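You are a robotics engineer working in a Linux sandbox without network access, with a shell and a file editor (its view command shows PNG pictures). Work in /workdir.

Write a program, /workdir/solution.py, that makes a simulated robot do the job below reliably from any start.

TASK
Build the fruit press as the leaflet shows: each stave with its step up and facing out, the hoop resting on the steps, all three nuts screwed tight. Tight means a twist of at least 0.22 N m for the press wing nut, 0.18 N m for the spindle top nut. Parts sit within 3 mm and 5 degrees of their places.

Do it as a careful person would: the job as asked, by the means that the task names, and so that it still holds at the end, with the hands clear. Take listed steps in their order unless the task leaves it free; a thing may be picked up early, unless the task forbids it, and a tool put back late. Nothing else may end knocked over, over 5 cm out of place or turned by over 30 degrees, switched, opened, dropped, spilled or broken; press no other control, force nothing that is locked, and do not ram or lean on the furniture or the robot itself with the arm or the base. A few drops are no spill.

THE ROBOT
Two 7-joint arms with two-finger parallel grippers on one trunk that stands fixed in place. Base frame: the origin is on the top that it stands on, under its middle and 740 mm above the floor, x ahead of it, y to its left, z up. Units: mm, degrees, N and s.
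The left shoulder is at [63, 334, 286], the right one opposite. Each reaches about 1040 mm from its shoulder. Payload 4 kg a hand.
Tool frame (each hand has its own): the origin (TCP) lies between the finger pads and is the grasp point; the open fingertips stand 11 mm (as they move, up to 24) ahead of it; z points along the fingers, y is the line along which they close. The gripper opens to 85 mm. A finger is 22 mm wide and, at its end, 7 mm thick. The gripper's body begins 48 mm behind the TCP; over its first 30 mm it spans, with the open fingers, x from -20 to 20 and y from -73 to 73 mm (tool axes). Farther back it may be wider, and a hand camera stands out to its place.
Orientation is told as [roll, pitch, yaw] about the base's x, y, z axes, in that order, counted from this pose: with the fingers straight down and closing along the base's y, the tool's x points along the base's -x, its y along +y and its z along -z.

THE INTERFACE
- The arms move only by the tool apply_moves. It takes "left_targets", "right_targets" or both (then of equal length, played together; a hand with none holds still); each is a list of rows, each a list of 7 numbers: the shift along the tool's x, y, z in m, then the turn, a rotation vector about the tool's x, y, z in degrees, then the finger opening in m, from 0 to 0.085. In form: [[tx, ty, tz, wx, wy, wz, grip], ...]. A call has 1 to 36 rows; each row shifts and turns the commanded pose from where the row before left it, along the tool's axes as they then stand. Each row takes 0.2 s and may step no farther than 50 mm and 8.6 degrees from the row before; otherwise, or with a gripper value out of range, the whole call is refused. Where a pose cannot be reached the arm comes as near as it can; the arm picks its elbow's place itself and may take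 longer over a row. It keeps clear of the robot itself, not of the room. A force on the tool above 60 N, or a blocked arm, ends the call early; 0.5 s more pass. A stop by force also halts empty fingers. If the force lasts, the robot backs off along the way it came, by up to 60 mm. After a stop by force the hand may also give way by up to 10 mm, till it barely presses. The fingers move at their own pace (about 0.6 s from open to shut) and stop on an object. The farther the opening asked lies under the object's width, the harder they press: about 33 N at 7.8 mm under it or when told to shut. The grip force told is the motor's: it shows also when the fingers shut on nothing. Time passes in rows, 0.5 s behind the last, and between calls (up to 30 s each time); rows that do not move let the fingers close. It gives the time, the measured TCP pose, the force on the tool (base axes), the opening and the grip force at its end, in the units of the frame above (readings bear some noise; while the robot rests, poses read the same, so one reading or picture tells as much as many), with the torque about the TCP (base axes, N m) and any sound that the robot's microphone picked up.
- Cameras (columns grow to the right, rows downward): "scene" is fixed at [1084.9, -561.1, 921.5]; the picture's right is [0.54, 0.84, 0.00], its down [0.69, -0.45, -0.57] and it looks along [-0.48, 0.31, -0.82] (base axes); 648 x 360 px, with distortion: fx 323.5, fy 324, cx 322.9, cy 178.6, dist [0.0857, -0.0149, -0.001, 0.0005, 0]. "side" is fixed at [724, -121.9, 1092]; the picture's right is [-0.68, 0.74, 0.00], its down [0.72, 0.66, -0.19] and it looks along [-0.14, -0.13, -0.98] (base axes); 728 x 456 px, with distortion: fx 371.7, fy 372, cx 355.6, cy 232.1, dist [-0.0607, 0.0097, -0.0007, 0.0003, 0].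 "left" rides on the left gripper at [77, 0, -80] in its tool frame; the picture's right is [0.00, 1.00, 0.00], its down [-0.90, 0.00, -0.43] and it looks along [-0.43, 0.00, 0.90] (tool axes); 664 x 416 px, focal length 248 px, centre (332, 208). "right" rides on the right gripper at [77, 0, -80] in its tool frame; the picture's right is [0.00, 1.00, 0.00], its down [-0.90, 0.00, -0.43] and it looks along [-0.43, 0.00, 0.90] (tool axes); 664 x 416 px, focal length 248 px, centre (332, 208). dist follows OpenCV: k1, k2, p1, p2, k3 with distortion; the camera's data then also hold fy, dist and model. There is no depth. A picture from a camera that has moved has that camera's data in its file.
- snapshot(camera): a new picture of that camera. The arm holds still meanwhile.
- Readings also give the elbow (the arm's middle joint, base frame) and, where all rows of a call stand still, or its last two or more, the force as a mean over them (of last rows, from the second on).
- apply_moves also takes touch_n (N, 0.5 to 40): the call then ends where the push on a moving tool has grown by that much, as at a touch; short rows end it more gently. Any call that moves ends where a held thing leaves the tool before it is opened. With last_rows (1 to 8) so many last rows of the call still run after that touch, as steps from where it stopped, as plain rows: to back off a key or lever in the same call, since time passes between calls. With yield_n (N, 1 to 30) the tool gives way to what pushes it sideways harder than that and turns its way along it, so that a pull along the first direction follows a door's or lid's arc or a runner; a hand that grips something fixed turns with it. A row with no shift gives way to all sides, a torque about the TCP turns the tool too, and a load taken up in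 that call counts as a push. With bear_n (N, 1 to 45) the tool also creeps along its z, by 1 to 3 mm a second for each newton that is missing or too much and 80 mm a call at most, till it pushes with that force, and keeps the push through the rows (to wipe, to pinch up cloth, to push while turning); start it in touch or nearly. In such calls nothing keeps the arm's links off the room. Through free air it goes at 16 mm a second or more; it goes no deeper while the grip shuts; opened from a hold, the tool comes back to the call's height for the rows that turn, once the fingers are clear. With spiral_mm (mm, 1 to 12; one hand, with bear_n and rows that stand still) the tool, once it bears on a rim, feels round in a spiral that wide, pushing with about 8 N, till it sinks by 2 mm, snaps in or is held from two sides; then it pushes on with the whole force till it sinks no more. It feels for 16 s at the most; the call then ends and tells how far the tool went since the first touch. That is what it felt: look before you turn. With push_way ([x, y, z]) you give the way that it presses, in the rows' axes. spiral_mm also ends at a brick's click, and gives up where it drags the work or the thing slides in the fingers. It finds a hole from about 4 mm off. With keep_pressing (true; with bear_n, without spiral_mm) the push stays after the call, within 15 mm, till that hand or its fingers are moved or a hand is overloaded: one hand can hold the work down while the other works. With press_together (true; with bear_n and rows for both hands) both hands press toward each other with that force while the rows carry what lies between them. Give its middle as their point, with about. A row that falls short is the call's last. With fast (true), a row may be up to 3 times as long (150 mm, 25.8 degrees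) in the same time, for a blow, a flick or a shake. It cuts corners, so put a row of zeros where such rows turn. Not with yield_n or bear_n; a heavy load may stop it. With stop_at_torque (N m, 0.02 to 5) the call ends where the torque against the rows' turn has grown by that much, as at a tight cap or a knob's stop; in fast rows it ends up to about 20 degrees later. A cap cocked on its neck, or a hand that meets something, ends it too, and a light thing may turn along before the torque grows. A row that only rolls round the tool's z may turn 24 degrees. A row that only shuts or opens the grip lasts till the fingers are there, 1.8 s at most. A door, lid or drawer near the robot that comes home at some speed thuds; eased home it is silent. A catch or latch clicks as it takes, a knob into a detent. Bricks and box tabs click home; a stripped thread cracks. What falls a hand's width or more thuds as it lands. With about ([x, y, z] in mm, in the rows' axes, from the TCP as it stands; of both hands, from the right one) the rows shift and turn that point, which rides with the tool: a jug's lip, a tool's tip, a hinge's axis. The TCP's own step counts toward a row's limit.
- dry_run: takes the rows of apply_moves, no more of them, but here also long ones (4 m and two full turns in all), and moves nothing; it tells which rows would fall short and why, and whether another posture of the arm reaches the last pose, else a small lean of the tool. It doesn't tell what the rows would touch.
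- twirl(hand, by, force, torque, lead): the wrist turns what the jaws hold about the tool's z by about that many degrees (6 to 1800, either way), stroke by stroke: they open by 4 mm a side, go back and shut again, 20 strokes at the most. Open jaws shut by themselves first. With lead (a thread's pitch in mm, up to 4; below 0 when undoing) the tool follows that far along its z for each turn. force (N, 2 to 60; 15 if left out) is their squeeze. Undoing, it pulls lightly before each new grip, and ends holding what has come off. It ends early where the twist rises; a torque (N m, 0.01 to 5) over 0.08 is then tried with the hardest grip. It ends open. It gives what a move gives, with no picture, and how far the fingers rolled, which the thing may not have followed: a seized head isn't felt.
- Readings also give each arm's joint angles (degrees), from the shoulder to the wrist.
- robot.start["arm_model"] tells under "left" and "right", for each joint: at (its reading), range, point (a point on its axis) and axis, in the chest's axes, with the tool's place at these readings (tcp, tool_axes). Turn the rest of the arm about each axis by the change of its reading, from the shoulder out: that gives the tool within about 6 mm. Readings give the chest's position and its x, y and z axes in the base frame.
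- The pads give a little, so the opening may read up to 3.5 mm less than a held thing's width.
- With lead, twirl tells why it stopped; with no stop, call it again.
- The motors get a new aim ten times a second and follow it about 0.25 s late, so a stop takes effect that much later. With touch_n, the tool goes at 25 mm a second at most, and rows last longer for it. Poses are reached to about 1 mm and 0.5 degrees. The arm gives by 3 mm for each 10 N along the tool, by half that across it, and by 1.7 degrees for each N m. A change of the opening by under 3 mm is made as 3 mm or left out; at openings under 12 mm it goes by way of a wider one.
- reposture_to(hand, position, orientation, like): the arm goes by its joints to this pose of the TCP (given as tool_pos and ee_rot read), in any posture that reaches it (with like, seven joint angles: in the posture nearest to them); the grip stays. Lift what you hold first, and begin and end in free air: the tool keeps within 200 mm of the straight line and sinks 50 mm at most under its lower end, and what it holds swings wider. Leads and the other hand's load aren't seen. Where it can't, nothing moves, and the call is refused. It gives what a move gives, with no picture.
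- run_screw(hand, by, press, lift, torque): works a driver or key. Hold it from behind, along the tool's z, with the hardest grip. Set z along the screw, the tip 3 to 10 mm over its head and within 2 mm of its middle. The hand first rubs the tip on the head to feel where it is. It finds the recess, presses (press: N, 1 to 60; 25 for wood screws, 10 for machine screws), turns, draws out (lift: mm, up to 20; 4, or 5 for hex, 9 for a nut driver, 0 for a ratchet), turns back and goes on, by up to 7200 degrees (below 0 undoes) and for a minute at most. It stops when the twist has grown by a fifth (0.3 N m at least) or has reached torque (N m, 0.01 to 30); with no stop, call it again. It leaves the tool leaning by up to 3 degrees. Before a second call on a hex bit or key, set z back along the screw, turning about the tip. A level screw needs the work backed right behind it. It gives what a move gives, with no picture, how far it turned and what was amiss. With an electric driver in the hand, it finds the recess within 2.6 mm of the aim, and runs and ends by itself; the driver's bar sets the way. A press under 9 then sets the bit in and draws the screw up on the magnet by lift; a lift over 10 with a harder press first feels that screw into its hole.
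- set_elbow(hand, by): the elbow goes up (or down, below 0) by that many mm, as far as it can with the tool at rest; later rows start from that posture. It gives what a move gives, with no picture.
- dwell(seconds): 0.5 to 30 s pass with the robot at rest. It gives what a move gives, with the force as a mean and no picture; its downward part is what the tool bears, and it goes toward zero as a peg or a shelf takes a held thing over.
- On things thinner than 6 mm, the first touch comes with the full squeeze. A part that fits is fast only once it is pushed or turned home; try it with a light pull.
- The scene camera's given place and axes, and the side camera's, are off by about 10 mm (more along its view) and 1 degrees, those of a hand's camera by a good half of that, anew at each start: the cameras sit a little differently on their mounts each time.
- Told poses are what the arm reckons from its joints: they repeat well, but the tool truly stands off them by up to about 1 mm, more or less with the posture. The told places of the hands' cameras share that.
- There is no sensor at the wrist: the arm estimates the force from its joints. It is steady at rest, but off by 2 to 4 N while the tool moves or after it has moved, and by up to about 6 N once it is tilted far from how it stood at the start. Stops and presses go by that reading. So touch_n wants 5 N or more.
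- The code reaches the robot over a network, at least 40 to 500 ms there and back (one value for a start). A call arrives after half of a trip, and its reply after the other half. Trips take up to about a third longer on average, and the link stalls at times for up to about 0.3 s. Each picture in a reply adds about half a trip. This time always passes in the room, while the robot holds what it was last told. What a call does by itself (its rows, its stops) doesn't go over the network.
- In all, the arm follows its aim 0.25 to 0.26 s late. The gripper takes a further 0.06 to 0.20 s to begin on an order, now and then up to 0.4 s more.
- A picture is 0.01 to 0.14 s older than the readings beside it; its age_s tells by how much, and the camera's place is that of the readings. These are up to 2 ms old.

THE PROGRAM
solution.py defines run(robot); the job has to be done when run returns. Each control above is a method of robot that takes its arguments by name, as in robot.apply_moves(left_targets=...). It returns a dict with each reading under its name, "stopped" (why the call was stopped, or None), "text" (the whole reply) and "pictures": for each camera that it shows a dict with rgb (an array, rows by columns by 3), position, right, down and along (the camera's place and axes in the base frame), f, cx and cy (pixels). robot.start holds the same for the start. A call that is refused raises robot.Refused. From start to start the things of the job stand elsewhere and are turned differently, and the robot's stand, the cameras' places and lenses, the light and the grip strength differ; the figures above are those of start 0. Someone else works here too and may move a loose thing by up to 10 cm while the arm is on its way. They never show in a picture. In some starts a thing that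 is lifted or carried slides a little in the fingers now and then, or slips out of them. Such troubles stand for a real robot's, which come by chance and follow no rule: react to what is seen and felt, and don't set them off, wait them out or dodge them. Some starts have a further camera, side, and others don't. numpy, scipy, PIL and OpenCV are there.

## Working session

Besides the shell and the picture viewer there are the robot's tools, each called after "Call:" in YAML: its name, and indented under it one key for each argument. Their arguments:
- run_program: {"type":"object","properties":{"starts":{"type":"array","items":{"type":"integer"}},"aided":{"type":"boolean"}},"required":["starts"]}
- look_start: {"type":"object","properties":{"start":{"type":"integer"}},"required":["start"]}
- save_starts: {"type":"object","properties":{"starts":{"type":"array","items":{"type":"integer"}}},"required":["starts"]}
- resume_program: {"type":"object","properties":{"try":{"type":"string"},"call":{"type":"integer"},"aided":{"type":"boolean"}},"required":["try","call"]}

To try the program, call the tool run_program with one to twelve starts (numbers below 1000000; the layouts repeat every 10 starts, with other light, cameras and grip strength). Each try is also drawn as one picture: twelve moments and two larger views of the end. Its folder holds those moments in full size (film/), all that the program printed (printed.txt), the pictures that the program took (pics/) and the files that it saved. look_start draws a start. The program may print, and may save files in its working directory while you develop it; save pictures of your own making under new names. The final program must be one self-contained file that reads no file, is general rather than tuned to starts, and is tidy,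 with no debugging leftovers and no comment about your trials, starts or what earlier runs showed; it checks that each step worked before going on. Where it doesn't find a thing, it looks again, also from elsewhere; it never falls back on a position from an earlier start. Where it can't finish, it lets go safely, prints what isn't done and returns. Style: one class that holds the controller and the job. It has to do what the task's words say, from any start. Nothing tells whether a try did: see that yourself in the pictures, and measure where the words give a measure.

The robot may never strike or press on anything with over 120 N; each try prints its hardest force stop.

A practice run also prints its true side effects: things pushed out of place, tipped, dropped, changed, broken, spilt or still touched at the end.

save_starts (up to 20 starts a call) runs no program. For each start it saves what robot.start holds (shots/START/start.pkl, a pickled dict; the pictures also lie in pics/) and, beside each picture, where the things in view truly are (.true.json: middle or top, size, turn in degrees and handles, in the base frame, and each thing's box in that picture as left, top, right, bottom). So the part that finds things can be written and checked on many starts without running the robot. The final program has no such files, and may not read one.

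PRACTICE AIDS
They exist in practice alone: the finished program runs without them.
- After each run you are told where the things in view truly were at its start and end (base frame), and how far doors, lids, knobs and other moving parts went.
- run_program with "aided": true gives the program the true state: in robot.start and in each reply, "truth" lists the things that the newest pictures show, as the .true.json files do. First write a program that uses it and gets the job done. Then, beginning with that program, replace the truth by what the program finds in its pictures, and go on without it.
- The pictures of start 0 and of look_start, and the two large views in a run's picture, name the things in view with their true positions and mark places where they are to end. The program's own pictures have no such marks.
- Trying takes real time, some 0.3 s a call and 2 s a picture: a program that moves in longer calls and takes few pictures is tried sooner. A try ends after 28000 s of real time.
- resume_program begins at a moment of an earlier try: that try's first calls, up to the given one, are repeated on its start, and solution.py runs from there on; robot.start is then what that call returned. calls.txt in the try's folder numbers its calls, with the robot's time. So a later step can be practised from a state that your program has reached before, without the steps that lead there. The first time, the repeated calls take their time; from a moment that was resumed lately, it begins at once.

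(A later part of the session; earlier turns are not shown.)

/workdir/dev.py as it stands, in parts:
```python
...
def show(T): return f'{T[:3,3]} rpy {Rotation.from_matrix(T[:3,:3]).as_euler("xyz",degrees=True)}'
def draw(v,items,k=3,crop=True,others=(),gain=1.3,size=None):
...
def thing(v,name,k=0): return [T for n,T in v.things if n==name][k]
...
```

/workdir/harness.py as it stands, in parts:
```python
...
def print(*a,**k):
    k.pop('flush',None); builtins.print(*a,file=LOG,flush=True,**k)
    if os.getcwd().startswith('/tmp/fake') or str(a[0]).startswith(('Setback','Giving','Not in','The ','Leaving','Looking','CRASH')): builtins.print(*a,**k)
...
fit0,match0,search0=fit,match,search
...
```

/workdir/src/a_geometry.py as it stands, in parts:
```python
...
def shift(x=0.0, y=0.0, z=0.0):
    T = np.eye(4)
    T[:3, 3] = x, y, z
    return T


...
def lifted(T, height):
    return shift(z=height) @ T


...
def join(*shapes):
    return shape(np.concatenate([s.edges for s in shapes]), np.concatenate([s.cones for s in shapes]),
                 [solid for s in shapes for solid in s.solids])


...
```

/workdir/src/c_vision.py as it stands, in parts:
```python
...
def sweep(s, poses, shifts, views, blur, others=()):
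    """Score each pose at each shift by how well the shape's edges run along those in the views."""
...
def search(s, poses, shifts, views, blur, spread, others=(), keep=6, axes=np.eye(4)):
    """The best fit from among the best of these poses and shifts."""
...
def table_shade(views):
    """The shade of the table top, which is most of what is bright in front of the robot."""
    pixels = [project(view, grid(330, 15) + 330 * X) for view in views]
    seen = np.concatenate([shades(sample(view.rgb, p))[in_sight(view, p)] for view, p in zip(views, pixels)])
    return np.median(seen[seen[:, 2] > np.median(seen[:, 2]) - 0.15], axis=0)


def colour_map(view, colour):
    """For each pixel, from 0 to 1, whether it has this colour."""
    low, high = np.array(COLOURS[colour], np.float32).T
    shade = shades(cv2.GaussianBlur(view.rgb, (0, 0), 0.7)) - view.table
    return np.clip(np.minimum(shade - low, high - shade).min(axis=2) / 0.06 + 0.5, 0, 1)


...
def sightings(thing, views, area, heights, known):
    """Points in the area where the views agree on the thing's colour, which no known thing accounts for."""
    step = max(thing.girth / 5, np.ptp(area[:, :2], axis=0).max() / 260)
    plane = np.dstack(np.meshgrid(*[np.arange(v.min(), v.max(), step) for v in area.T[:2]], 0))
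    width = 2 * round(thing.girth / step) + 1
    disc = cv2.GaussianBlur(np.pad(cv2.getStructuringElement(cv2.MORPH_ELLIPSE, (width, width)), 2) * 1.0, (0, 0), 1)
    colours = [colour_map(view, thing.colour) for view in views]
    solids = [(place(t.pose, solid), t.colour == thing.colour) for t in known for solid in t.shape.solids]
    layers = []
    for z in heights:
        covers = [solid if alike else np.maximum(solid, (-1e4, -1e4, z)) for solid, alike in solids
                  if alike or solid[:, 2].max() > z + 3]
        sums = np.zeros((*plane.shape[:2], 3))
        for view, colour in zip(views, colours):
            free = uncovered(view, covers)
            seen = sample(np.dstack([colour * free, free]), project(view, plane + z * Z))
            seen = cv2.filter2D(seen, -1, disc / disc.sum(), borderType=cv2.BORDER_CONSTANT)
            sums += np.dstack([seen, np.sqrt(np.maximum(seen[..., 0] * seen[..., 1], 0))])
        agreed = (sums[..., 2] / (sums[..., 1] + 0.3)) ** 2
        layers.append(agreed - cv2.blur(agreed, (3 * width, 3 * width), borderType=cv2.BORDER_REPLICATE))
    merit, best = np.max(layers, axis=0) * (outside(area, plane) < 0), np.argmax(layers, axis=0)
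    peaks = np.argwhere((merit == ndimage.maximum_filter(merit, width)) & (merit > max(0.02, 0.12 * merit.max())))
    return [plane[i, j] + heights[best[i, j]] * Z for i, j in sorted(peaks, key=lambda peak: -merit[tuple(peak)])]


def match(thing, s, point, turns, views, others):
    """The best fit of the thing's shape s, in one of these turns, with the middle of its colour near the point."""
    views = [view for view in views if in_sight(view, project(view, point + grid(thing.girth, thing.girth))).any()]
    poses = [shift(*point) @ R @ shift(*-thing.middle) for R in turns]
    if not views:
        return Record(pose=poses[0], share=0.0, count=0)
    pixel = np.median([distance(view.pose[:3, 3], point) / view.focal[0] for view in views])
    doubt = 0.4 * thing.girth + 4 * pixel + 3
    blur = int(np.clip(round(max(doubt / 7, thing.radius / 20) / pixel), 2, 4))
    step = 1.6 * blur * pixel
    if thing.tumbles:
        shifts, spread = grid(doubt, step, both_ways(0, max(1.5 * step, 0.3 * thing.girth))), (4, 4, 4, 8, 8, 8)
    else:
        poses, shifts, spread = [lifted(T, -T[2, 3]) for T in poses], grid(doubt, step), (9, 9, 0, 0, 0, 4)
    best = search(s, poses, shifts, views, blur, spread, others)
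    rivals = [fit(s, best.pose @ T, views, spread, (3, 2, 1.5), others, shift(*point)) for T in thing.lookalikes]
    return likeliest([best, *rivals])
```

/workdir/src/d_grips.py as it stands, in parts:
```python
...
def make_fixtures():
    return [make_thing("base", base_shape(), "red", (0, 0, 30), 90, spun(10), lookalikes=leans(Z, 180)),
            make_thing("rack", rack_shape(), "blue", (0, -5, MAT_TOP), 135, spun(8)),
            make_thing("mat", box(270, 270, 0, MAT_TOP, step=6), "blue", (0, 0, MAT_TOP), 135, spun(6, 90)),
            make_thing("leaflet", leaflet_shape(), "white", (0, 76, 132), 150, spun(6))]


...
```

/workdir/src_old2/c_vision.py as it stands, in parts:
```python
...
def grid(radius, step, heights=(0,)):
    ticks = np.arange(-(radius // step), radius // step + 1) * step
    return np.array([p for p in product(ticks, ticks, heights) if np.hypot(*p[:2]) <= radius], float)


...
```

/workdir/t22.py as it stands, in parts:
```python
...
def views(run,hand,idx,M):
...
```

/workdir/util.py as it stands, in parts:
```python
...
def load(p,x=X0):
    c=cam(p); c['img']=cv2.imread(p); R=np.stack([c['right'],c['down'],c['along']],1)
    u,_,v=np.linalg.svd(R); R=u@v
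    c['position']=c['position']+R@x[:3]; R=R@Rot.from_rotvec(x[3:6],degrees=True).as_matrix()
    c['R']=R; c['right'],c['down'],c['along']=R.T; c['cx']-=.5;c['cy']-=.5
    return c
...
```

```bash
        """Set the held nut on its stud, rubbing it round on the tip till it drops on."""
        nut = self.held
        self.slide(self.carry_to(lifted(goal, nut.first_touch + 3)), speed=60)
        for radius in (1.2, 2.0, 2.8, None):
            self.slide(self.carry_to(goal), touch_n=6, speed=20)
            height = nut.pose[2, 3] - goal[2, 3]
            if height < nut.first_touch - 3.5 or not radius:
                return 2.5 < height < nut.first_touch - 3.5
            pressed = lifted(self.aim, -1.5)
            rubs = [shift(*radius * min(1, 0.4 + a / 600) * heading(a)) @ pressed for a in range(0, 720, 40)]
            self.play([pressed, *rubs, pressed])

    def first_of_stroke(self, tools):
        """Which of these tool poses leaves the wrist the most room for half a turn."""
        return np.abs(elbow_up(self.arm, np.array(tools) @ turn(Z, 90))[:, 6]).argmin()

    def fit_in(self, part, target):
        """Carry the held part over the press and lower it into its seat, or a nut onto its stud."""
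        if part.torque:
            targets = target @ spun(10)
            target = targets[self.first_of_stroke(self.carry_to(targets))]
        berth = inverse(self.base.pose) @ target
        for _ in range(3):
            at = self.carry_to(self.base.pose @ berth)
            self.travel(lifted(at, part.lift), then=[at, *stroke(at)] if part.torque else [at])
            if not self.align(part):
                self.survey()
                continue
            self.slide(self.carry_to(lifted(self.base.pose @ berth, part.first_touch + 18)),
                       self.carry_to(lifted(self.base.pose @ berth, part.first_touch + 8)), speed=80)
            self.align(part)
            goal = self.base.pose @ berth
            if self.gaps(place_balls(self.carry_to(goal)[None], hand_balls(part.grip.width)))[0] < -1:
                break
            if self.land(goal) if part.torque else self.lower(goal):
                return goal
            if not self.slide(lifted(self.aim, goal[2, 3] + part.lift - part.pose[2, 3]), speed=60):
                break
        raise RuntimeError("it does not go into its place")

    def screw(self, nut):
        """Run the nut that the fingers hold down its stud by half turns, and tighten it."""
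        grip, seat, self.held = turning_grip(nut), self.base.pose @ nut.seat, None
        height = nut.pose[2, 3] - seat[2, 3]
        start = frame(seat[:3, 3] + grip.pose[:3, 3], -Z, self.aim[:3, 0])
        for _ in range(int(2 * height / THREAD_PITCH) + 4):
            way = [about(seat[:3, 3], turn(Z, -a)) @ self.aim for a in np.linspace(0, 180, 23)[1:]]
            if not self.play(way, stop_at_torque=0.3) or not self.gripping(grip.width):
                break
            height = max(height - THREAD_PITCH / 2, 0)
            back = [lifted(start, height) @ turn(Z, a) for a in np.linspace(180, 0, 9)]
            way = [self.aim, *blend(self.aim, back[0]), *back[1:], back[-1]]
            if not self.play(way, [grip.opening] * (len(way) - 1) + [grip.width - 11]) or not self.gripping(grip.width):
                break
        self.set_fingers(grip.opening)
        for by in (90, 360, 720):
            reply = self.call("twirl", hand=self.hand, by=by, force=30, lead=THREAD_PITCH, torque=nut.torque)
            self.aims[self.hand], self.openings[self.hand] = self.tool(), float(self.reading("finger_gap"))
            nut.tight = "rose to the torque asked for" in reply["text"]
            if nut.tight or reply["stopped"]:
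                break
        nut.pose = frame(seat[:3, 3], Z, self.aim[:3, 1])
        nut.sure, nut.leads = False, [nut.pose]
        self.set_fingers(grip.opening)
        self.rise(45)

    def take_up_turning(self, nut):
        """Grip a nut that sits on its stud."""
        grip, nut.sure, nut.leads = turning_grip(nut), False, [nut.pose]
        upright = frame((*(self.base.pose @ nut.seat)[:2, 3], nut.pose[2, 3]), Z, nut.pose[:3, 0])
        tools = upright @ nut.twins @ grip.pose
        at = tools[self.first_of_stroke(tools)]
        self.travel(lifted(at, LIFT), grip.opening, then=[at, *stroke(at)])
        if not self.grasp(at, grip):
            raise RuntimeError("the fingers did not get hold of it")

    def misplaced(self, part):
        """How far the part is from its seat: sideways, upward, and in degrees of tilt."""
        seat = self.base.pose @ part.seat
        off = middle_of(part) - middle_of(part, seat)
        return np.hypot(*off[:2]), off[2], min(angle_between(T[:3, 2], Z) for T in part.pose @ part.twins)

    def advance(self, part):
        """Take the part one move nearer to being in its place."""
        if not part.sure:
            self.locate(part)
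        aside, above, tilt = self.misplaced(part)
        if max(aside, abs(above)) < 3 and tilt < 5 and part.tight:
            part.carrier = self.base
            self.set_pose(part, min(self.base.pose @ part.seat @ part.twins, key=lambda T: sum(apart(T, part.pose)))
                          if not part.torque else frame((self.base.pose @ part.seat)[:3, 3], Z, part.pose[:3, 0]))
        elif part.torque and aside < 5 and abs(above) < part.first_touch:
            self.take_up_turning(part)
            self.screw(part)
        else:
            part.tight = not part.torque
            move = self.plan(part)
            self.fetch(part, move)
            if not move.final:
                return self.set_down(move.target)
            goal = self.fit_in(part, move.target)
            if part.torque:
                return self.screw(part)
            self.let_go(goal, 55)
            part.sure = self.refit(part, [self.look()], (1, 1, 1, 1, 1, 0))
            part.sure = part.sure and max(np.abs(self.misplaced(part))) < 3

    def install(self, part):
        for _ in range(12):
            try:
                self.advance(part)
            except RuntimeError as setback:
                print(f"Setback with the {part.name}: {setback}.")
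                self.recover()
            if part.carrier is self.base:
                return
        raise RuntimeError(f"the {part.name} would not go in")

    # ------------------------------------------------------------ the job

    def clear_away(self):
        """Set down whatever is still held, and take the hand out of the way."""
        if self.held:
            self.slide(grounded(self.held.shape, self.held.pose) @ inverse(self.held.in_hand), touch_n=6)
            self.let_go(self.held.pose, 55)
        self.travel(rest_pose(self.arm))

    def build(self):
        try:
            self.first_survey()
            self.install(self.ring)
            for part in [*self.deal_staves(), *self.upper_parts]:
                self.install(part)
        except RuntimeError as trouble:
            print(f"Giving up: {trouble}.")
        try:
            self.clear_away()
        except RuntimeError as trouble:
            print(f"The hand is not back at rest: {trouble}.")
        left = [part.name for part in self.parts if part.carrier is not self.base]
        print(f"Not in place: {', '.join(left)}." if left else "The press is built and its three nuts are tight.")
E
cat > src/z_run.py <<'E'


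def run(robot):
    FruitPress(robot).build()
E
python - <<'E'
p='/workdir/src/d_arm.py'; s=open(p).read()
s=s.replace('''HANDS = ("right", "left")
''','''HANDS = ("right", "left")
OTHER = dict(zip(HANDS, HANDS[::-1]))
''').replace('''NEAREST, FARTHEST = 258.0, 722.0
''','''NEAREST, FARTHEST = 258.0, 722.0
UNSEEN_HEIGHT = 290.0
''')
s+='''

def stroke(tool):
    """From this tool pose half a turn to the right, and back to the middle of it."""
    return [tool @ turn(Z, angle) for angle in (90, 180, 90)]
'''
open(p,'w').write(s)
p='/workdir/src/c_vision.py'; s=open(p).read()
s=s.replace('''robot's own fingers leave free.

''','''robot's own fingers leave free.

# The share of a shape's edges that has to show, for a thing that is expected there and for one that is sought.
SEEN, FOUND = 0.25, 0.33


''')
open(p,'w').write(s)
p='/workdir/src/d_grips.py'; s=open(p).read()
s=s.replace('''def middle_of(''','''def turning_grip(nut):
    return min((grip for grip in nut.grips if grip.final), key=lambda grip: grip.pose[2, 3])


def middle_of(''')
open(p,'w').write(s)
E
cat > harness.py <<'E'


# ---------------------------------------------------------------- dev harness
import json, pickle, time, os, sys, builtins, warnings, traceback, resource
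warnings.simplefilter("ignore")
np.set_printoptions(precision=1, suppress=True, linewidth=200)
T0=time.time(); LOG=open('log.txt','w')
def print(*a,**k):
    k.pop('flush',None); builtins.print(*a,file=LOG,flush=True,**k)
    if os.getcwd().startswith('/tmp/fake') or str(a[0]).startswith(('Setback','Giving','Not in','The ','Leaving','Looking','CRASH')): builtins.print(*a,**k)
def show(T): return 'None' if T is None else f'{np.round(T[:3,3],1).tolist()} rpy {np.round(Rotation.from_matrix(T[:3,:3]).as_euler("xyz",degrees=True),1).tolist()}'
def delta(A,B): return f'{np.round((B-A)[:3,3],1).tolist()} {np.round(rotation_vector(B@inverse(A)),1).tolist()}'
fit0,match0,search0=fit,match,search
def fit(s,T,views,spread,*a,**k):
    r=fit0(s,T,views,spread,*a,**k); f=sys._getframe(1); who=f.f_code.co_name
    if who in('refit','align','check_hold','examine'):
        t=f.f_locals.get('thing') or f.f_locals.get('part')
        print(f'      {who} {t.name} {r.share:.2f} n{r.count} by {delta(T,r.pose)}')
        if who=='refit' and t.name=='stave' and sys._getframe(2).f_code.co_name=='fetch':
            print(f'        facing margin {r.share-fit0(s,r.pose@turn(Z,180),views,spread,*a,**k).share:.2f}')
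    return r
def search(s,poses,*a,**k):
    r=search0(s,poses,*a,**k); f=sys._getframe(1)
    if f.f_code.co_name=='check_hold':
        b=f.f_locals['best']; T=f.f_locals['tool']
        if r.share>b.share+.04: print(f'      slid? {r.share:.2f} in tool {delta(inverse(T)@f.f_locals["part"].pose,inverse(T)@r.pose)}')
    return r
def match(thing,s,point,turns,views,others):
    t=time.time(); r=match0(thing,s,point,turns,views,others)
    print(f'      match {thing.name} near {np.round(point).astype(int).tolist()} {len(turns)}t {r.share:.2f} n{r.count} {show(r.pose)} {time.time()-t:.1f}s'); return r
class Dev(FruitPress):
    n = 0; nv = 0
    def call(self, control, **k):
        self.n += 1
        try: r = super().call(control, **k)
        except RuntimeError as e: self.n -= 1; print('REFUSED',control,e); raise
        if control != 'snapshot':
            extra = [l for l in r['text'].split('\n') if l and not l.startswith(('left_', 'right_', 'clock', 'chest')) and 'joints allow' not in l and not l.startswith(('hardest','stops so'))]
            o = {a: (len(b) if 'targets' in a else b) for a, b in k.items() if a not in ('like','hand','position','orientation')}
            R = self.reading; f=sys._getframe(1); who=[]
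            while f and len(who)<2:
                if f.f_code.co_name not in('play','slide','call','<genexpr>','swing_above_goal'): who.append(f.f_code.co_name)
                f=f.f_back
            print(f"#{self.n} t{r.get('clock')} {self.hand[0]} {who[1]}.{who[0]}", *o.values(), 'at', R('tool_pos'), R('ee_rot'), 'F', R('wrist_force'), 'Tz', R('ft_torque')[2], 'gap', R('finger_gap'), R('finger_force'), 'J', R('joint angles').round().astype(int), *(['\n      >>', extra] if extra else []))
        else:
            c = k['camera']; P = r['pictures'][c]; name = f'v{self.nv:03d}'; self.nv += 1
            cv2.imwrite(name + '.png', P['rgb'][:, :, ::-1])
            d = {k: (v.tolist() if hasattr(v, 'tolist') else v) for k, v in P.items() if k != 'rgb'}
            d['state'] = {k: v for k, v in self.readings.items() if k.startswith(('left_', 'right_'))}
            d['truth'] = r.get('truth'); d['hand'] = c; d['mount'] = self.mounts[c].tolist(); d['table']=np.asarray(self.tables.get(c,np.zeros(3))).tolist()
            d['things'] = [(t.name, t.pose.tolist()) for t in self.things if t.pose is not None]
            json.dump(d, open(name + '.json', 'w'))
            print(f'#{self.n} snap {name}')
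        return r
    def plan(self,part):
        t=time.time(); m=super().plan(part); g=m.grip
        print(f'PLAN {part.name} {m.hand} final {m.final} score {m.score:.1f} w{g.width} grip {show(g.pose@DOWN)} tilt {angle_between((m.source@g.pose)[:3,2],-Z):.0f}->{angle_between((m.target@g.pose)[:3,2],-Z):.0f} to {show(m.target)} {time.time()-t:.1f}s'); return m
    def examine(self,part,lead,again=True):
        r=super().examine(part,lead,again); print('EXAMINED',part.name,r,show(part.pose)); return r
    def find_parts(self,views):
        super().find_parts(views); print('WORLD',*[f'\n   {t.name} {show(t.pose)}' for t in self.things[1:] if t.name!='stave'])
    def lower(self,goal):
        n=self.n; r=super().lower(goal); print('LOWERED',self.held.name,r,'calls',self.n-n,delta(goal,self.held.pose)); return r
    def land(self,goal):
        n=self.n; r=super().land(goal); print('LANDED',self.held.name,r,'calls',self.n-n,delta(goal,self.held.pose)); return r
    def misplaced(self,part):
        r=super().misplaced(part)
        if r[0]<10: print('   off seat',part.name,np.array(r))
        return r
    def install(self,part):
        self.save(part); super().install(part)
    def advance(self,part):
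        self.save(part,False); super().advance(part)
    KEYS=('pose','berth','seat','leads','sure','tight')
    def save(self,part,loud=True):
        I=lambda t:None if t is None else [i for i,x in enumerate(self.things) if x is t][0]
        pickle.dump(dict(things=[({k:vars(t)[k] for k in self.KEYS if k in vars(t)},I(t.carrier)) for t in self.things],part=I(part),**{k:vars(self)[k] for k in ('aims','openings','hand','mounts','tables','n')}),open(f'at{self.n}.pkl','wb'))
        if loud: print(f'==== {part.name}: call {self.n}, t{self.readings["clock"]}, real {time.time()-T0:.0f} s, cpu {time.process_time():.0f} s, {resource.getrusage(resource.RUSAGE_SELF).ru_maxrss>>10} MB')
    def restore(self,run,n):
        d=pickle.load(open(f'/workdir/runs/{run}/at{n}.pkl','rb'))
        for t,(v,c) in zip(self.things,d.pop('things')): vars(t).update(v); t.carrier=None if c is None else self.things[c]
        part=self.things[d.pop('part')]; vars(self).update(d); return part
def run(robot):
    d=Dev(robot)
    try: job(d)
    except Exception: print('CRASH',traceback.format_exc())
    print('==== end',d.readings['clock'],f'real {time.time()-T0:.0f} cpu {time.process_time():.0f}')
def job(d): d.build()
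E
cat > mk.sh <<'E'
#!/bin/bash
# mk.sh        -> final solution.py ; mk.sh dev [experiment.py] -> with logging harness
cd /workdir
if [ -n "$1" ]; then cat src/[a-y]_*.py harness.py $2 > solution.py; else cat src/*.py > solution.py; fi
python -c "import ast;ast.parse(open('/workdir/solution.py').read())"
E
cat > t22.py <<'E'
"""offline: finder on run 019 views"""
import os,sys,glob,json,pickle,time
os.makedirs('/tmp/fake',exist_ok=True); os.chdir('/tmp/fake'); sys.path.insert(0,'/workdir')
from solution import *
import builtins,solution
def views(run,hand,idx,M):
    out=[]
    for p in sorted(glob.glob(f'/workdir/runs/{run}/v*.png')):
        d=json.load(open(p[:-3]+'json'))
        if d['hand']==hand: out.append((p,d))
    res=[]
    for i in idx:
        if i>=len(out): continue
        p,d=out[i]; d['rgb']=np.ascontiguousarray(cv2.imread(p)[:,:,::-1]); v=make_view(d,M); mask_fingers(v,d['state'][hand+'_finger_gap']); res.append(v)
    return res
if __name__=='__main__':
  for s in map(int,sys.argv[1:]):
    st=pickle.load(open(f'/workdir/shots/{s%10}/start.pkl','rb')); d=Dev(Record(start=st)); t=time.time()
    M=pickle.load(open('/workdir/mounts_pads.pkl','rb')); d.mounts={h:M.get((s,h),M[s,'right']) for h in HANDS}
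    vs={'right':views(f'019_start{s}','right',(0,1,2,3,4,6),d.mounts['right'])}
    vs['left']=views(f'019_start{s}','left',(2,3),d.mounts['left']) or views(f'019_start{s}','right',(2,),d.mounts['right'])
    print('START',s); d.calibrate(vs); d.find_parts(vs['right']+vs['left']); print('time',time.time()-t)
    print([(t['name'].split()[-1],t['centre'],t['yaw'],t['tilt']) for t in json.load(open(f'/workdir/runs/019_start{s}/truth.json')) if 'stave' not in t['name']])
E
export OMP_NUM_THREADS=1; ./mk.sh dev && python t22.py 20 2>&1 | grep -v refit | cut -c1-200
```

```text
START 20
      match base near [570, -164, 30] 36t 0.50 n3760 [557.7, -173.9, 0.0] rpy [0.0, 0.0, 5.0] 2.5s
      match base near [84, 484, 30] 36t 0.24 n401 [103.4, 455.3, 0.0] rpy [0.0, 0.0, -62.4] 0.6s
      match rack near [831, -215, 8] 45t 0.12 n3463 [770.8, -195.7, 0.0] rpy [0.0, 0.0, -31.5] 3.0s
      match rack near [264, -242, 8] 45t 0.45 n7423 [265.2, -224.3, 0.0] rpy [0.0, 0.0, -0.1] 4.5s
      match mat near [831, -215, 8] 15t 0.48 n816 [841.9, -230.1, 0.0] rpy [0.0, 0.0, 2.9] 0.5s
      match leaflet near [864, 112, 132] 60t 0.42 n217 [819.0, 43.2, 0.0] rpy [0.0, 0.0, 3.7] 0.2s
      match leaflet near [234, -338, 132] 60t 0.14 n572 [229.4, -242.1, 0.0] rpy [0.0, 0.0, -167.1] 2.0s
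      match ring near [828, -157, 16] 20t 0.68 n2251 [827.7, -162.3, 8.3] rpy [0.0, 0.1, 3.1] 1.9s
      match ring near [257, -145, 28] 20t 0.17 n2908 [265.9, -173.9, 31.5] rpy [-2.3, 2.1, 9.5] 3.0s
      match ring near [-3, -21, 28] 20t 0.14 n2372 [10.4, -7.3, 33.7] rpy [-1.8, -2.6, 0.1] 2.3s
      match hoop near [776, -314, 29] 1t 0.38 n1119 [779.2, -317.7, 4.5] rpy [1.9, 0.4, -0.0] 0.1s
      match hoop near [968, 34, 29] 1t 0.25 n380 [987.4, 37.9, -3.0] rpy [4.5, 3.4, 0.1] 0.0s
      match hoop near [248, -302, 17] 1t 0.14 n719 [273.7, -313.3, -13.7] rpy [7.3, -2.7, -0.2] 0.2s
      match plunger near [935, -269, 19] 1t 0.58 n766 [931.3, -267.2, 8.2] rpy [-0.1, 0.2, 0.0] 0.1s
      match wing nut near [469, -349, 14] 27t 0.62 n1062 [474.7, -356.5, 8.5] rpy [90.1, -1.6, -137.9] 0.6s
      match wing nut near [176, -381, 14] 27t 0.43 n923 [177.5, -374.7, 10.8] rpy [104.3, 8.4, -30.5] 0.6s
      match wing nut near [176, -381, 14] 27t 0.43 n923 [177.5, -374.7, 10.8] rpy [104.3, 8.4, -30.5] 0.6s
      match bar near [263, -335, 22] 108t 0.59 n1035 [265.2, -334.1, 18.1] rpy [2.2, -0.3, 0.2] 2.1s
      match bar near [952, 0, 10] 108t 0.41 n383 [958.2, -11.2, 11.7] rpy [84.9, 13.7, 13.0] 0.8s
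      match bar near [1020, 14, 10] 108t 0.43 n428 [1027.9, 28.9, -1.0] rpy [92.0, 0.1, 28.8] 0.6s
      match bar near [993, -5, 22] 108t 0.41 n420 [981.0, -7.5, 39.1] rpy [100.4, 11.5, 22.3] 0.7s
      match top nut near [970, -354, 14] 19t 0.57 n276 [973.6, -355.7, 4.9] rpy [0.8, -22.2, 0.0] 0.3s
      match top nut near [309, -170, 14] 19t 0.20 n335 [309.9, -169.3, -0.8] rpy [-3.1, 1.5, 0.0] 0.9s
      match top nut near [359, -243, 14] 19t 0.45 n132 [379.8, -237.5, 3.1] rpy [86.1, -0.8, -71.8] 0.9s
      match top nut near [157, -239, 26] 19t 0.38 n404 [166.8, -265.2, 34.0] rpy [100.4, -0.2, -158.1] 0.7s
WORLD 
   base [557.4, -174.4, 0.0] rpy [0.0, 0.0, 4.8] 
   rack [264.9, -224.7, 0.0] rpy [0.0, 0.0, 0.0] 
   mat [841.9, -230.1, 0.0] rpy [0.0, 0.0, 2.9] 
   leaflet [819.0, 43.2, 0.0] rpy [0.0, 0.0, 3.7] 
   ring [827.7, -162.3, 8.0] rpy [0.0, 0.0, 3.1] 
   hoop [779.3, -318.2, 4.5] rpy [0.0, 0.0, -0.0] 
   plunger [931.4, -267.2, 8.0] rpy [-0.0, 0.0, 0.0] 
   beam [264.9, -117.7, 53.6] rpy [0.0, 0.0, 0.0] 
   wing nut [474.7, -356.5, 8.8] rpy [90.0, -0.0, -137.9] 
   wing nut [177.5, -374.7, 11.1] rpy [104.3, 8.4, -30.5] 
   bar [265.2, -334.4, 18.0] rpy [-0.0, 0.0, 0.2] 
   top nut [973.6, -355.7, 3.0] rpy [0.8, -22.2, 0.0]
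time 37.91730237007141
[('base', [559.0, -186.0, 102.0], 5.0, 0), ('ring', [828.0, -163.0, 17.0], 3.0, 0), ('hoop', [776.0, -316.0, 21.0], 3.0, 0), ('plunger', [932.0, -268.0, 54.0], 3.0, 0), ('spindle', [265.0, -118.0, 75.
```

```bash
cd /workdir && python - <<'E'
p='/workdir/src/c_vision.py'; s=open(p).read()
s=s.replace('''        layers.append(agreed - cv2.blur(agreed, (3 * width, 3 * width), borderType=cv2.BORDER_REPLICATE))
''','''        around = cv2.blur(agreed, (3 * width, 3 * width), borderType=cv2.BORDER_REPLICATE)
        layers.append(agreed - around if thing.tumbles else agreed)
''')
open(p,'w').write(s)
E
export OMP_NUM_THREADS=1; ./mk.sh dev; (python t22.py 20 21 22 23 24 > /tmp/a.txt 2>&1 &  python t22.py 25 26 27 28 29 > /tmp/b.txt 2>&1; wait); cat /tmp/a.txt /tmp/b.txt | grep -E "START|match leaflet|match mat" | cut -c1-130
```

```text
START 20
      match mat near [831, -215, 8] 15t 0.48 n816 [841.9, -230.1, 0.0] rpy [0.0, 0.0, 2.9] 0.5s
      match mat near [966, 190, 8] 15t 0.23 n293 [941.7, 231.1, 0.0] rpy [0.0, 0.0, 76.1] 0.2s
      match leaflet near [864, 112, 132] 60t 0.42 n217 [819.0, 43.2, 0.0] rpy [0.0, 0.0, 3.7] 0.2s
      match leaflet near [234, -338, 132] 60t 0.14 n572 [229.4, -242.1, 0.0] rpy [0.0, 0.0, -167.1] 2.2s
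START 21
      match mat near [834, -206, 8] 15t 0.52 n873 [843.2, -235.7, 0.0] rpy [0.0, 0.0, -2.1] 0.5s
      match mat near [969, 226, 8] 15t 0.32 n319 [998.4, 169.2, 0.0] rpy [0.0, 0.0, -1.3] 0.2s
      match leaflet near [927, 121, 132] 60t 0.42 n210 [847.4, 40.2, 0.0] rpy [0.0, 0.0, 0.6] 0.2s
      match leaflet near [777, -209, 132] 60t 0.31 n379 [858.5, -192.6, 0.0] rpy [0.0, 0.0, 46.5] 1.0s
      match leaflet near [297, -299, 132] 60t 0.19 n817 [365.4, -375.3, 0.0] rpy [0.0, 0.0, -0.0] 2.3s
START 22
      match mat near [866, -230, 8] 15t 0.46 n662 [846.2, -229.7, 0.0] rpy [0.0, 0.0, 87.5] 0.4s
      match leaflet near [932, 97, 132] 60t 0.29 n146 [896.3, 132.2, 0.0] rpy [0.0, 0.0, 174.9] 0.2s
      match leaflet near [272, -263, 132] 60t 0.10 n719 [331.4, -258.3, 0.0] rpy [0.0, 0.0, 65.4] 1.8s
START 23
      match mat near [804, -200, 8] 15t 0.33 n896 [827.5, -169.0, 0.0] rpy [0.0, 0.0, -0.3] 0.6s
      match leaflet near [864, 67, 132] 60t 0.59 n226 [838.8, -48.8, 0.0] rpy [0.0, 0.0, 1.7] 0.4s
      match leaflet near [84, -383, 132] 60t 0.20 n551 [119.4, -436.9, 0.0] rpy [0.0, 0.0, 0.8] 1.8s
      match leaflet near [144, 217, 132] 60t 0.14 n186 [139.6, 345.4, 0.0] rpy [0.0, 0.0, -174.4] 0.8s
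START 24
      match mat near [827, -209, 8] 15t 0.56 n584 [847.9, -228.4, 0.0] rpy [0.0, 0.0, 2.0] 0.3s
      match leaflet near [800, 28, 132] 60t 0.57 n335 [824.7, -59.8, 0.0] rpy [0.0, 0.0, 0.6] 0.5s
      match leaflet near [290, -302, 132] 60t 0.25 n534 [230.6, -418.6, 0.0] rpy [0.0, 0.0, -0.2] 1.9s
START 25
      match mat near [853, -236, 8] 15t 0.62 n861 [835.8, -234.5, 0.0] rpy [0.0, 0.0, 0.1] 0.5s
      match leaflet near [799, 28, 132] 60t 0.47 n407 [806.3, -54.2, 0.0] rpy [0.0, 0.0, -3.7] 0.8s
      match leaflet near [259, -302, 132] 60t 0.20 n669 [198.4, -376.1, 0.0] rpy [0.0, 0.0, -0.9] 2.4s
      match leaflet near [139, 208, 132] 60t 0.16 n159 [74.4, 332.6, 0.0] rpy [0.0, 0.0, -168.5] 1.1s
START 26
      match mat near [636, 292, 8] 15t 0.41 n911 [618.2, 291.8, 0.0] rpy [0.0, 0.0, 41.4] 0.6s
      match leaflet near [369, 433, 132] 60t 0.52 n364 [485.5, 411.2, 0.0] rpy [0.0, 0.0, 46.7] 1.4s
      match leaflet near [249, -137, 132] 60t 0.18 n836 [258.7, -246.2, 0.0] rpy [0.0, 0.0, 35.1] 2.9s
START 27
      match mat near [850, -250, 8] 15t 0.52 n819 [836.5, -253.6, 0.0] rpy [0.0, 0.0, -1.3] 0.5s
      match leaflet near [856, 74, 132] 60t 0.55 n298 [820.7, -52.7, 0.0] rpy [0.0, 0.0, -2.9] 0.3s
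      match leaflet near [286, -256, 132] 60t 0.19 n712 [220.2, -159.8, 0.0] rpy [0.0, 0.0, 179.8] 3.0s
START 28
      match mat near [853, -235, 8] 15t 0.50 n566 [836.4, -233.8, 0.0] rpy [0.0, 0.0, 0.1] 0.3s
      match leaflet near [859, 89, 132] 60t 0.59 n283 [811.5, -28.1, 0.0] rpy [0.0, 0.0, 1.0] 0.3s
      match leaflet near [769, -211, 132] 60t 0.23 n260 [849.5, -213.6, 0.0] rpy [0.0, 0.0, 47.5] 0.5s
      match leaflet near [259, -271, 132] 60t 0.13 n542 [288.6, -274.1, 0.0] rpy [0.0, 0.0, 35.2] 1.8s
START 29
      match mat near [608, 290, 8] 15t 0.52 n930 [609.8, 289.6, 0.0] rpy [0.0, 0.0, 44.9] 0.6s
      match leaflet near [368, 431, 132] 60t 0.64 n314 [467.8, 402.6, 0.0] rpy [0.0, 0.0, 43.2] 0.7s
      match leaflet near [248, -139, 132] 60t 0.12 n716 [276.9, -207.0, 0.0] rpy [0.0, 0.0, 66.3] 2.4s
```

```bash
cd /workdir && python - <<'E'
p='/workdir/src/c_vision.py'; s=open(p).read()
s=s.replace("poses, shifts, spread = [lifted(T, -T[2, 3]) for T in poses], grid(doubt, step), (9, 9, 0, 0, 0, 4)","poses, shifts, spread = [lifted(T, -T[2, 3]) for T in poses], grid(thing.girth, step), (9, 9, 0, 0, 0, 4)")
open(p,'w').write(s)
E
cat > sum22.py <<'E'
import re,sys
t=open('/tmp/a.txt').read()+open('/tmp/b.txt').read()
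for blk in t.split('START ')[1:]:
    print(blk.split('\n')[0],re.search(r'time (\d+)',blk).group(1),'s')
    d={}
    for m in re.finditer(r'match (\w+( nut)?) near .*?t ([\d.]+) n\d+ \[(.*?)\] rpy \[(.*?)\]',blk): d.setdefault(m.group(1),[]).append((float(m.group(3)),m.group(4),m.group(5)))
    for k,v in d.items():
        if len(sys.argv)>1 and k not in sys.argv[1:]: continue
        v=sorted(set(v),reverse=True); f=lambda s:[round(float(x)) for x in s.split(',')]
        print('   ',k,*[f'{a} {f(b)} {f(c)} |' for a,b,c in v[:2 if k=='wing nut' else 1]],[a for a,_,_ in v[2 if k=='wing nut' else 1:]])
E
export OMP_NUM_THREADS=1; ./mk.sh dev; (python t22.py 20 21 22 23 24 > /tmp/a.txt 2>&1 &  python t22.py 25 26 27 28 29 > /tmp/b.txt 2>&1; wait); python sum22.py
```

```text
20 44 s
    base 0.5 [558, -174, 0] [0, 0, 5] | [0.24]
    rack 0.45 [265, -224, 0] [0, 0, 0] | [0.21, 0.16]
    mat 0.48 [842, -230, 0] [0, 0, 3] | [0.36]
    leaflet 0.61 [817, -38, 0] [0, 0, 4] | [0.17]
    ring 0.68 [828, -162, 8] [0, 0, 3] | [0.17, 0.14]
    hoop 0.38 [779, -318, 5] [2, 0, 0] | [0.16]
    plunger 0.58 [931, -267, 8] [0, 0, 0] | []
    wing nut 0.62 [474, -357, 9] [90, -2, -139] | 0.43 [178, -375, 11] [104, 9, -30] | []
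    bar 0.59 [265, -334, 18] [2, 0, 0] | []
    top nut 0.57 [974, -356, 5] [1, -22, 0] | [0.46, 0.37, 0.2]
21 53 s
    base 0.56 [559, -165, 0] [0, 0, 3] | []
    rack 0.55 [265, -224, 0] [0, 0, 0] | [0.23, 0.21]
    mat 0.52 [843, -236, 0] [0, 0, -2] | [0.28]
    leaflet 0.66 [834, -31, 0] [0, 0, -2] | [0.37, 0.21]
    ring 0.71 [836, -156, 8] [0, 0, -2] | [0.18, 0.17]
    hoop 0.57 [790, -335, 7] [0, 0, 0] | [0.22]
    plunger 0.66 [930, -270, 8] [0, 0, 0] | [0.29, 0.09]
    wing nut 0.67 [217, -214, 3] [88, 0, -68] | 0.64 [218, -216, 1] [89, 0, -68] | [0.63]
    bar 0.66 [197, -352, 8] [1, 0, -8] | [0.29, 0.21]
    top nut 0.64 [972, -358, 7] [0, 4, 0] | [0.4, 0.35, 0.31]
22 34 s
    base 0.44 [565, -189, 0] [0, 0, -5] | []
    rack 0.38 [262, -204, 0] [0, 0, 2] | [0.12]
    mat 0.46 [846, -230, 0] [0, 0, 88] | []
    leaflet 0.54 [827, -49, 0] [0, 0, 0] | [0.12]
    ring 0.42 [841, -149, 6] [0, 0, -2] | [0.21, 0.1]
    hoop 0.45 [774, -296, 5] [1, 0, 0] | [0.15]
    plunger 0.52 [978, -346, 4] [0, -1, 0] | []
    wing nut 0.56 [404, -334, 16] [92, 1, -106] | 0.55 [144, -274, 14] [88, -1, -50] | []
    bar 0.57 [259, -348, 5] [4, 0, 36] | []
    top nut 0.49 [216, -242, 33] [90, 0, -114] | [0.42, 0.41, 0.28]
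23 51 s
    base 0.51 [556, -159, 0] [0, 0, 0] | []
    rack 0.47 [267, -223, 0] [0, 0, -5] | [0.18]
    mat 0.33 [828, -169, 0] [0, 0, 0] | []
    leaflet 0.59 [839, -49, 0] [0, 0, 2] | [0.16, 0.16]
    ring 0.55 [818, -146, 6] [0, -1, 0] | [0.16, 0.15, 0.15]
    hoop 0.56 [785, -355, 6] [0, -1, 0] | [0.16]
    plunger 0.53 [951, -343, 6] [0, 0, 0] | []
    wing nut 0.75 [391, -350, -8] [79, -1, -92] | 0.61 [367, -343, 6] [-1, 2, -7] | [0.41]
    bar 0.62 [257, -333, 16] [3, 0, -5] | []
    top nut 0.46 [959, -146, 4] [4, -18, 0] | [0.25, 0.25, 0.2]
24 34 s
    base 0.48 [551, -168, 0] [0, 0, 0] | []
    rack 0.42 [268, -225, 0] [0, 0, 1] | [0.17]
    mat 0.56 [848, -228, 0] [0, 0, 2] | []
    leaflet 0.57 [825, -60, 0] [0, 0, 1] | [0.14]
    ring 0.63 [835, -150, 7] [0, 0, 2] | [0.18]
    hoop 0.54 [720, -360, 4] [3, -4, 0] | [0.11]
    plunger 0.65 [937, -257, 7] [0, 0, 0] | []
    wing nut 0.6 [377, -126, 16] [91, 18, 90] | 0.55 [414, -300, 7] [86, 8, 9] | []
    bar 0.51 [248, -348, 9] [7, -5, 79] | [0.34]
    top nut 0.48 [972, -150, 6] [1, 0, 0] | [0.41, 0.35, 0.31]
25 51 s
    base 0.55 [551, -169, 0] [0, 0, 0] | []
    rack 0.54 [271, -222, 0] [0, 0, -1] | [0.16]
    mat 0.62 [836, -234, 0] [0, 0, 0] | []
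    leaflet 0.47 [806, -54, 0] [0, 0, -4] | [0.19, 0.19]
    ring 0.77 [826, -156, 8] [0, 0, 0] | [0.17, 0.17, 0.16]
    hoop 0.63 [685, -353, 4] [2, -4, 0] | [0.2]
    plunger 0.76 [828, -276, 7] [0, 0, 0] | []
    wing nut 0.69 [151, -365, -2] [88, -1, 177] | 0.66 [151, -365, 0] [91, 0, 177] | [0.62]
    bar 0.69 [322, -396, 13] [92, 0, 158] | []
    top nut 0.37 [367, -242, 5] [92, 0, 112] | [0.33, 0.3, 0.29]
26 41 s
    base 0.45 [369, 131, 0] [0, 0, 42] | [0.2]
    rack 0.48 [181, -115, 0] [0, 0, 41] | [0.16]
    mat 0.41 [618, 292, 0] [0, 0, 41] | []
    leaflet 0.52 [486, 411, 0] [0, 0, 47] | [0.28]
    ring 0.74 [138, -144, -15] [0, -4, 25] | [0.7]
    hoop 0.49 [615, 158, 6] [0, 0, 0] | [0.13]
    plunger 0.52 [783, 322, -1] [0, -2, 0] | [0.18, 0.09]
    wing nut 0.69 [267, -54, 16] [86, 0, -137] | 0.64 [198, 88, 8] [91, -18, -44] | []
    bar 0.65 [380, -147, 13] [92, 0, 42] | []
    top nut 0.56 [664, 304, 6] [1, 1, 0] | [0.54, 0.43, 0.33]
27 47 s
    base 0.57 [552, -182, 0] [0, 0, -10] | []
    rack 0.55 [269, -210, 0] [0, 0, -1] | [0.17]
    mat 0.52 [836, -254, 0] [0, 0, -1] | []
    leaflet 0.55 [821, -53, 0] [0, 0, -3] | [0.17]
    ring 0.67 [852, -171, 7] [0, 0, 169] | [0.33, 0.27, 0.15]
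    hoop 0.64 [766, -324, 6] [0, 0, 0] | [0.17]
    plunger 0.42 [989, -342, -8] [-1, -1, 0] | []
    wing nut 0.69 [298, -362, 6] [87, 18, -55] | 0.66 [129, -254, 7] [88, 3, -77] | []
    bar 0.7 [267, -320, 17] [2, 0, -1] | [0.26]
    top nut 0.58 [854, -346, 7] [-2, -2, 0] | [0.43, 0.37, 0.32]
28 36 s
    base 0.51 [551, -167, 0] [0, 0, 0] | []
    rack 0.45 [266, -223, 0] [0, 0, 0] | [0.14]
    mat 0.5 [836, -234, 0] [0, 0, 0] | []
    leaflet 0.59 [812, -28, 0] [0, 0, 1] | [0.29, 0.24]
    ring 0.67 [876, -154, 7] [0, 0, 170] | [0.56, 0.14]
    hoop 0.6 [754, -333, 6] [0, 0, 0] | [0.15]
    plunger 0.43 [986, -361, -8] [-2, 1, 0] | []
    wing nut 0.67 [460, -359, 7] [90, 2, -106] | 0.63 [392, -142, 15] [87, -2, 23] | []
    bar 0.6 [239, -346, 13] [-15, -10, 55] | []
    top nut 0.64 [878, -362, 6] [0, -20, 0] | [0.42, 0.33, 0.32]
29 45 s
    base 0.54 [367, 130, 0] [0, 0, 44] | []
    rack 0.55 [200, -118, 0] [0, 0, 46] | [0.16]
    mat 0.52 [610, 290, 0] [0, 0, 45] | []
    leaflet 0.64 [468, 403, 0] [0, 0, 43] | [0.18]
    ring 0.63 [554, 331, 8] [0, 0, 45] | [0.2, 0.17]
    hoop 0.54 [617, 183, 7] [0, 0, 0] | [0.23, 0.17]
    plunger 0.43 [750, 369, -6] [1, -3, 0] | []
    wing nut 0.64 [212, -186, 16] [93, -1, 62] | 0.62 [355, -117, 7] [-1, 0, 45] | []
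    bar 0.67 [297, -216, 7] [2, 0, 56] | [0.29]
    top nut 0.57 [139, -139, 19] [85, 0, -138] | [0.56, 0.51, 0.34]
```

```bash
cd /workdir && grep -A40 "START 23" /tmp/a.txt | grep -E "match (mat|wing|top)" | cut -c1-120; python - <<'E'
import cv2,numpy as np
ims=[cv2.imread(f'runs/019_start{s}/v{i:03d}.png') for s,i in ((23,0),(23,1),(22,0),(25,0))]
cv2.imwrite('v/a.png',np.vstack([np.hstack(ims[:2]),np.hstack(ims[2:4])]))
E
```

```text
      match mat near [804, -200, 8] 15t 0.33 n896 [827.5, -169.0, 0.0] rpy [0.0, 0.0, -0.3] 1.0s
      match wing nut near [127, -212, 14] 27t 0.41 n90 [141.9, -201.6, -9.7] rpy [-0.9, 0.9, 54.8] 0.7s
      match wing nut near [368, -344, 14] 27t 0.75 n114 [391.1, -349.8, -7.9] rpy [79.0, -0.9, -91.9] 0.6s
      match wing nut near [127, -212, 14] 27t 0.41 n90 [141.9, -201.6, -9.7] rpy [-0.9, 0.9, 54.8] 0.7s
      match wing nut near [373, -344, 14] 27t 0.61 n807 [366.7, -343.1, 6.1] rpy [-0.8, 1.7, -6.9] 0.9s
      match top nut near [947, -148, 26] 19t 0.46 n286 [958.9, -145.9, 4.0] rpy [3.5, -17.5, -0.4] 0.5s
      match top nut near [205, -162, 14] 19t 0.20 n271 [209.7, -179.2, 7.2] rpy [89.2, 0.0, 161.1] 0.9s
      match top nut near [309, -171, 14] 19t 0.25 n200 [296.6, -184.4, 7.0] rpy [91.5, -0.0, -179.2] 0.7s
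      match top nut near [309, -244, 14] 19t 0.25 n224 [312.3, -258.9, 10.4] rpy [-87.8, -2.2, -41.6] 0.6s
```

View /workdir/v/a.png

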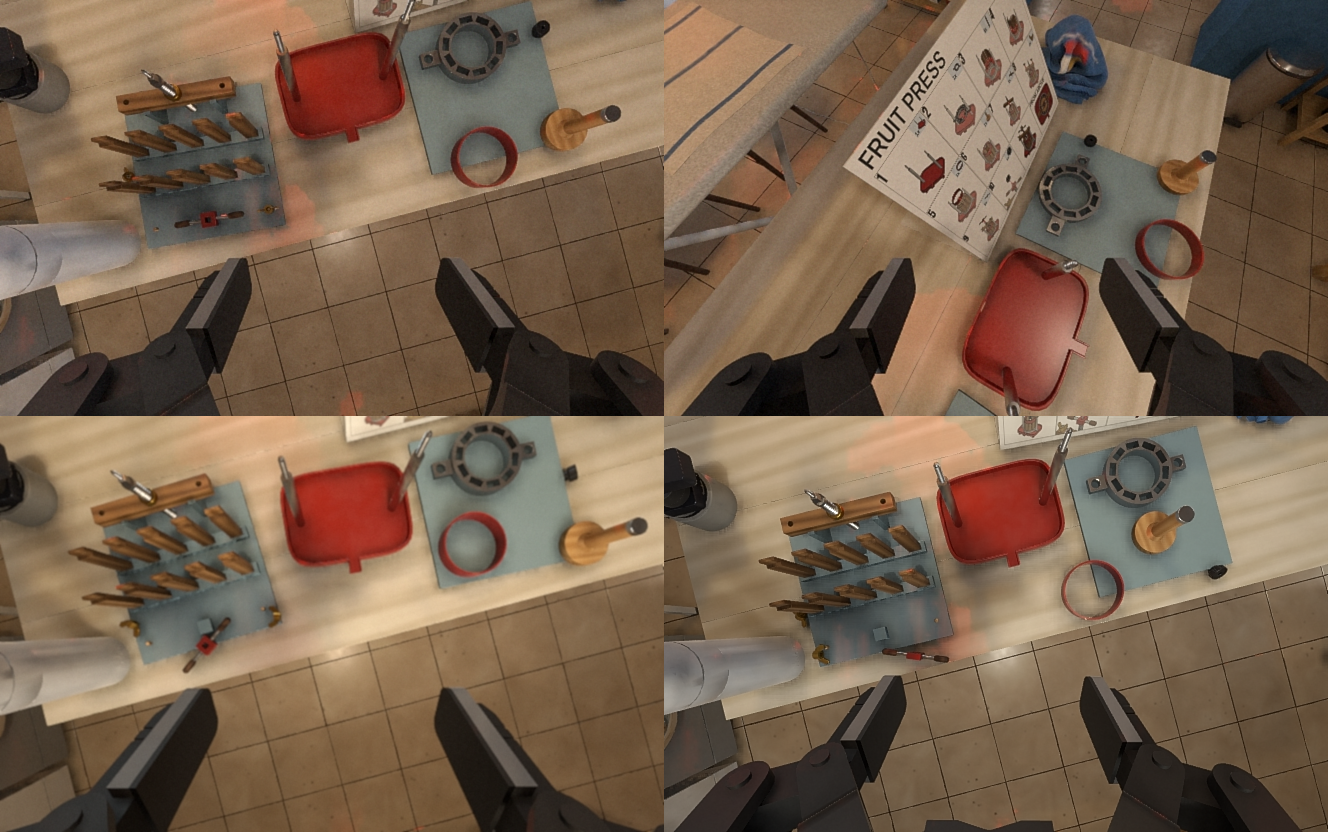

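```bash
cd /workdir && cat > t23.py <<'E'
from t22 import *
exec(open('/workdir/dev.py').read().split('def draw')[1].split('def fitdims')[0].join(['def draw','']))
M=pickle.load(open('/workdir/mounts_pads.pkl','rb')); s=23
vs=views(f'019_start{s}','right',(0,1,2,3,4,6),M[s,'right']); t=table_shade(vs)
for v in vs: v.table=t
m=make_fixtures()[2]
for y in (-169,-215,-225,-235):
  for x in (815,825,835):
    r=fit0(m.shape,shift(x,y),vs,(9,9,0,0,0,4),(10,7,3,2,1.5)); print(x,y,round(r.share,2),r.count,show(r.pose))
sh=grid(135,10); sc=sweep(m.shape,[shift(804,-200)@R for R in m.rests],sh,vs,4)
for i in np.argsort(-sc.max(1))[:4]: print(i,sc[i].max().round(2),sh[sc[i].argmax()]+(804,-200,0))
cv2.imwrite('/workdir/v/a.png',np.vstack([np.hstack([draw(v,[(m.shape,r.pose)],1,False),cv2.cvtColor(np.uint8(colour_map(v,'blue')*255),8)]) for v in (vs[0],vs[5])]))
E
export OMP_NUM_THREADS=1; python t23.py
```

```text
815 -169 0.34 774 [826.6, -171.0, 0.0] rpy [0.0, 0.0, 0.4]
825 -169 0.36 771 [828.2, -169.2, 0.0] rpy [0.0, 0.0, -0.6]
835 -169 0.37 771 [828.3, -168.4, 0.0] rpy [0.0, 0.0, -0.7]
815 -215 0.43 792 [827.5, -215.4, 0.0] rpy [0.0, 0.0, -0.5]
825 -215 0.44 790 [827.7, -215.5, 0.0] rpy [0.0, 0.0, -0.6]
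835 -215 0.44 790 [827.7, -215.5, 0.0] rpy [0.0, 0.0, -0.6]
815 -225 0.47 699 [827.6, -225.9, 0.0] rpy [0.0, 0.0, -0.6]
825 -225 0.47 698 [827.6, -226.0, 0.0] rpy [0.0, 0.0, -0.7]
835 -225 0.47 698 [827.6, -225.9, 0.0] rpy [0.0, 0.0, -0.7]
815 -235 0.38 705 [826.4, -226.5, 0.0] rpy [0.0, 0.0, 0.2]
825 -235 0.47 698 [827.6, -226.0, 0.0] rpy [0.0, 0.0, -0.7]
835 -235 0.47 698 [827.7, -226.0, 0.0] rpy [0.0, 0.0, -0.7]
1 0.52 [ 824. -180.    0.]
0 0.49 [ 824. -180.    0.]
2 0.39 [ 814. -160.    0.]
14 0.39 [ 824. -280.    0.]
```

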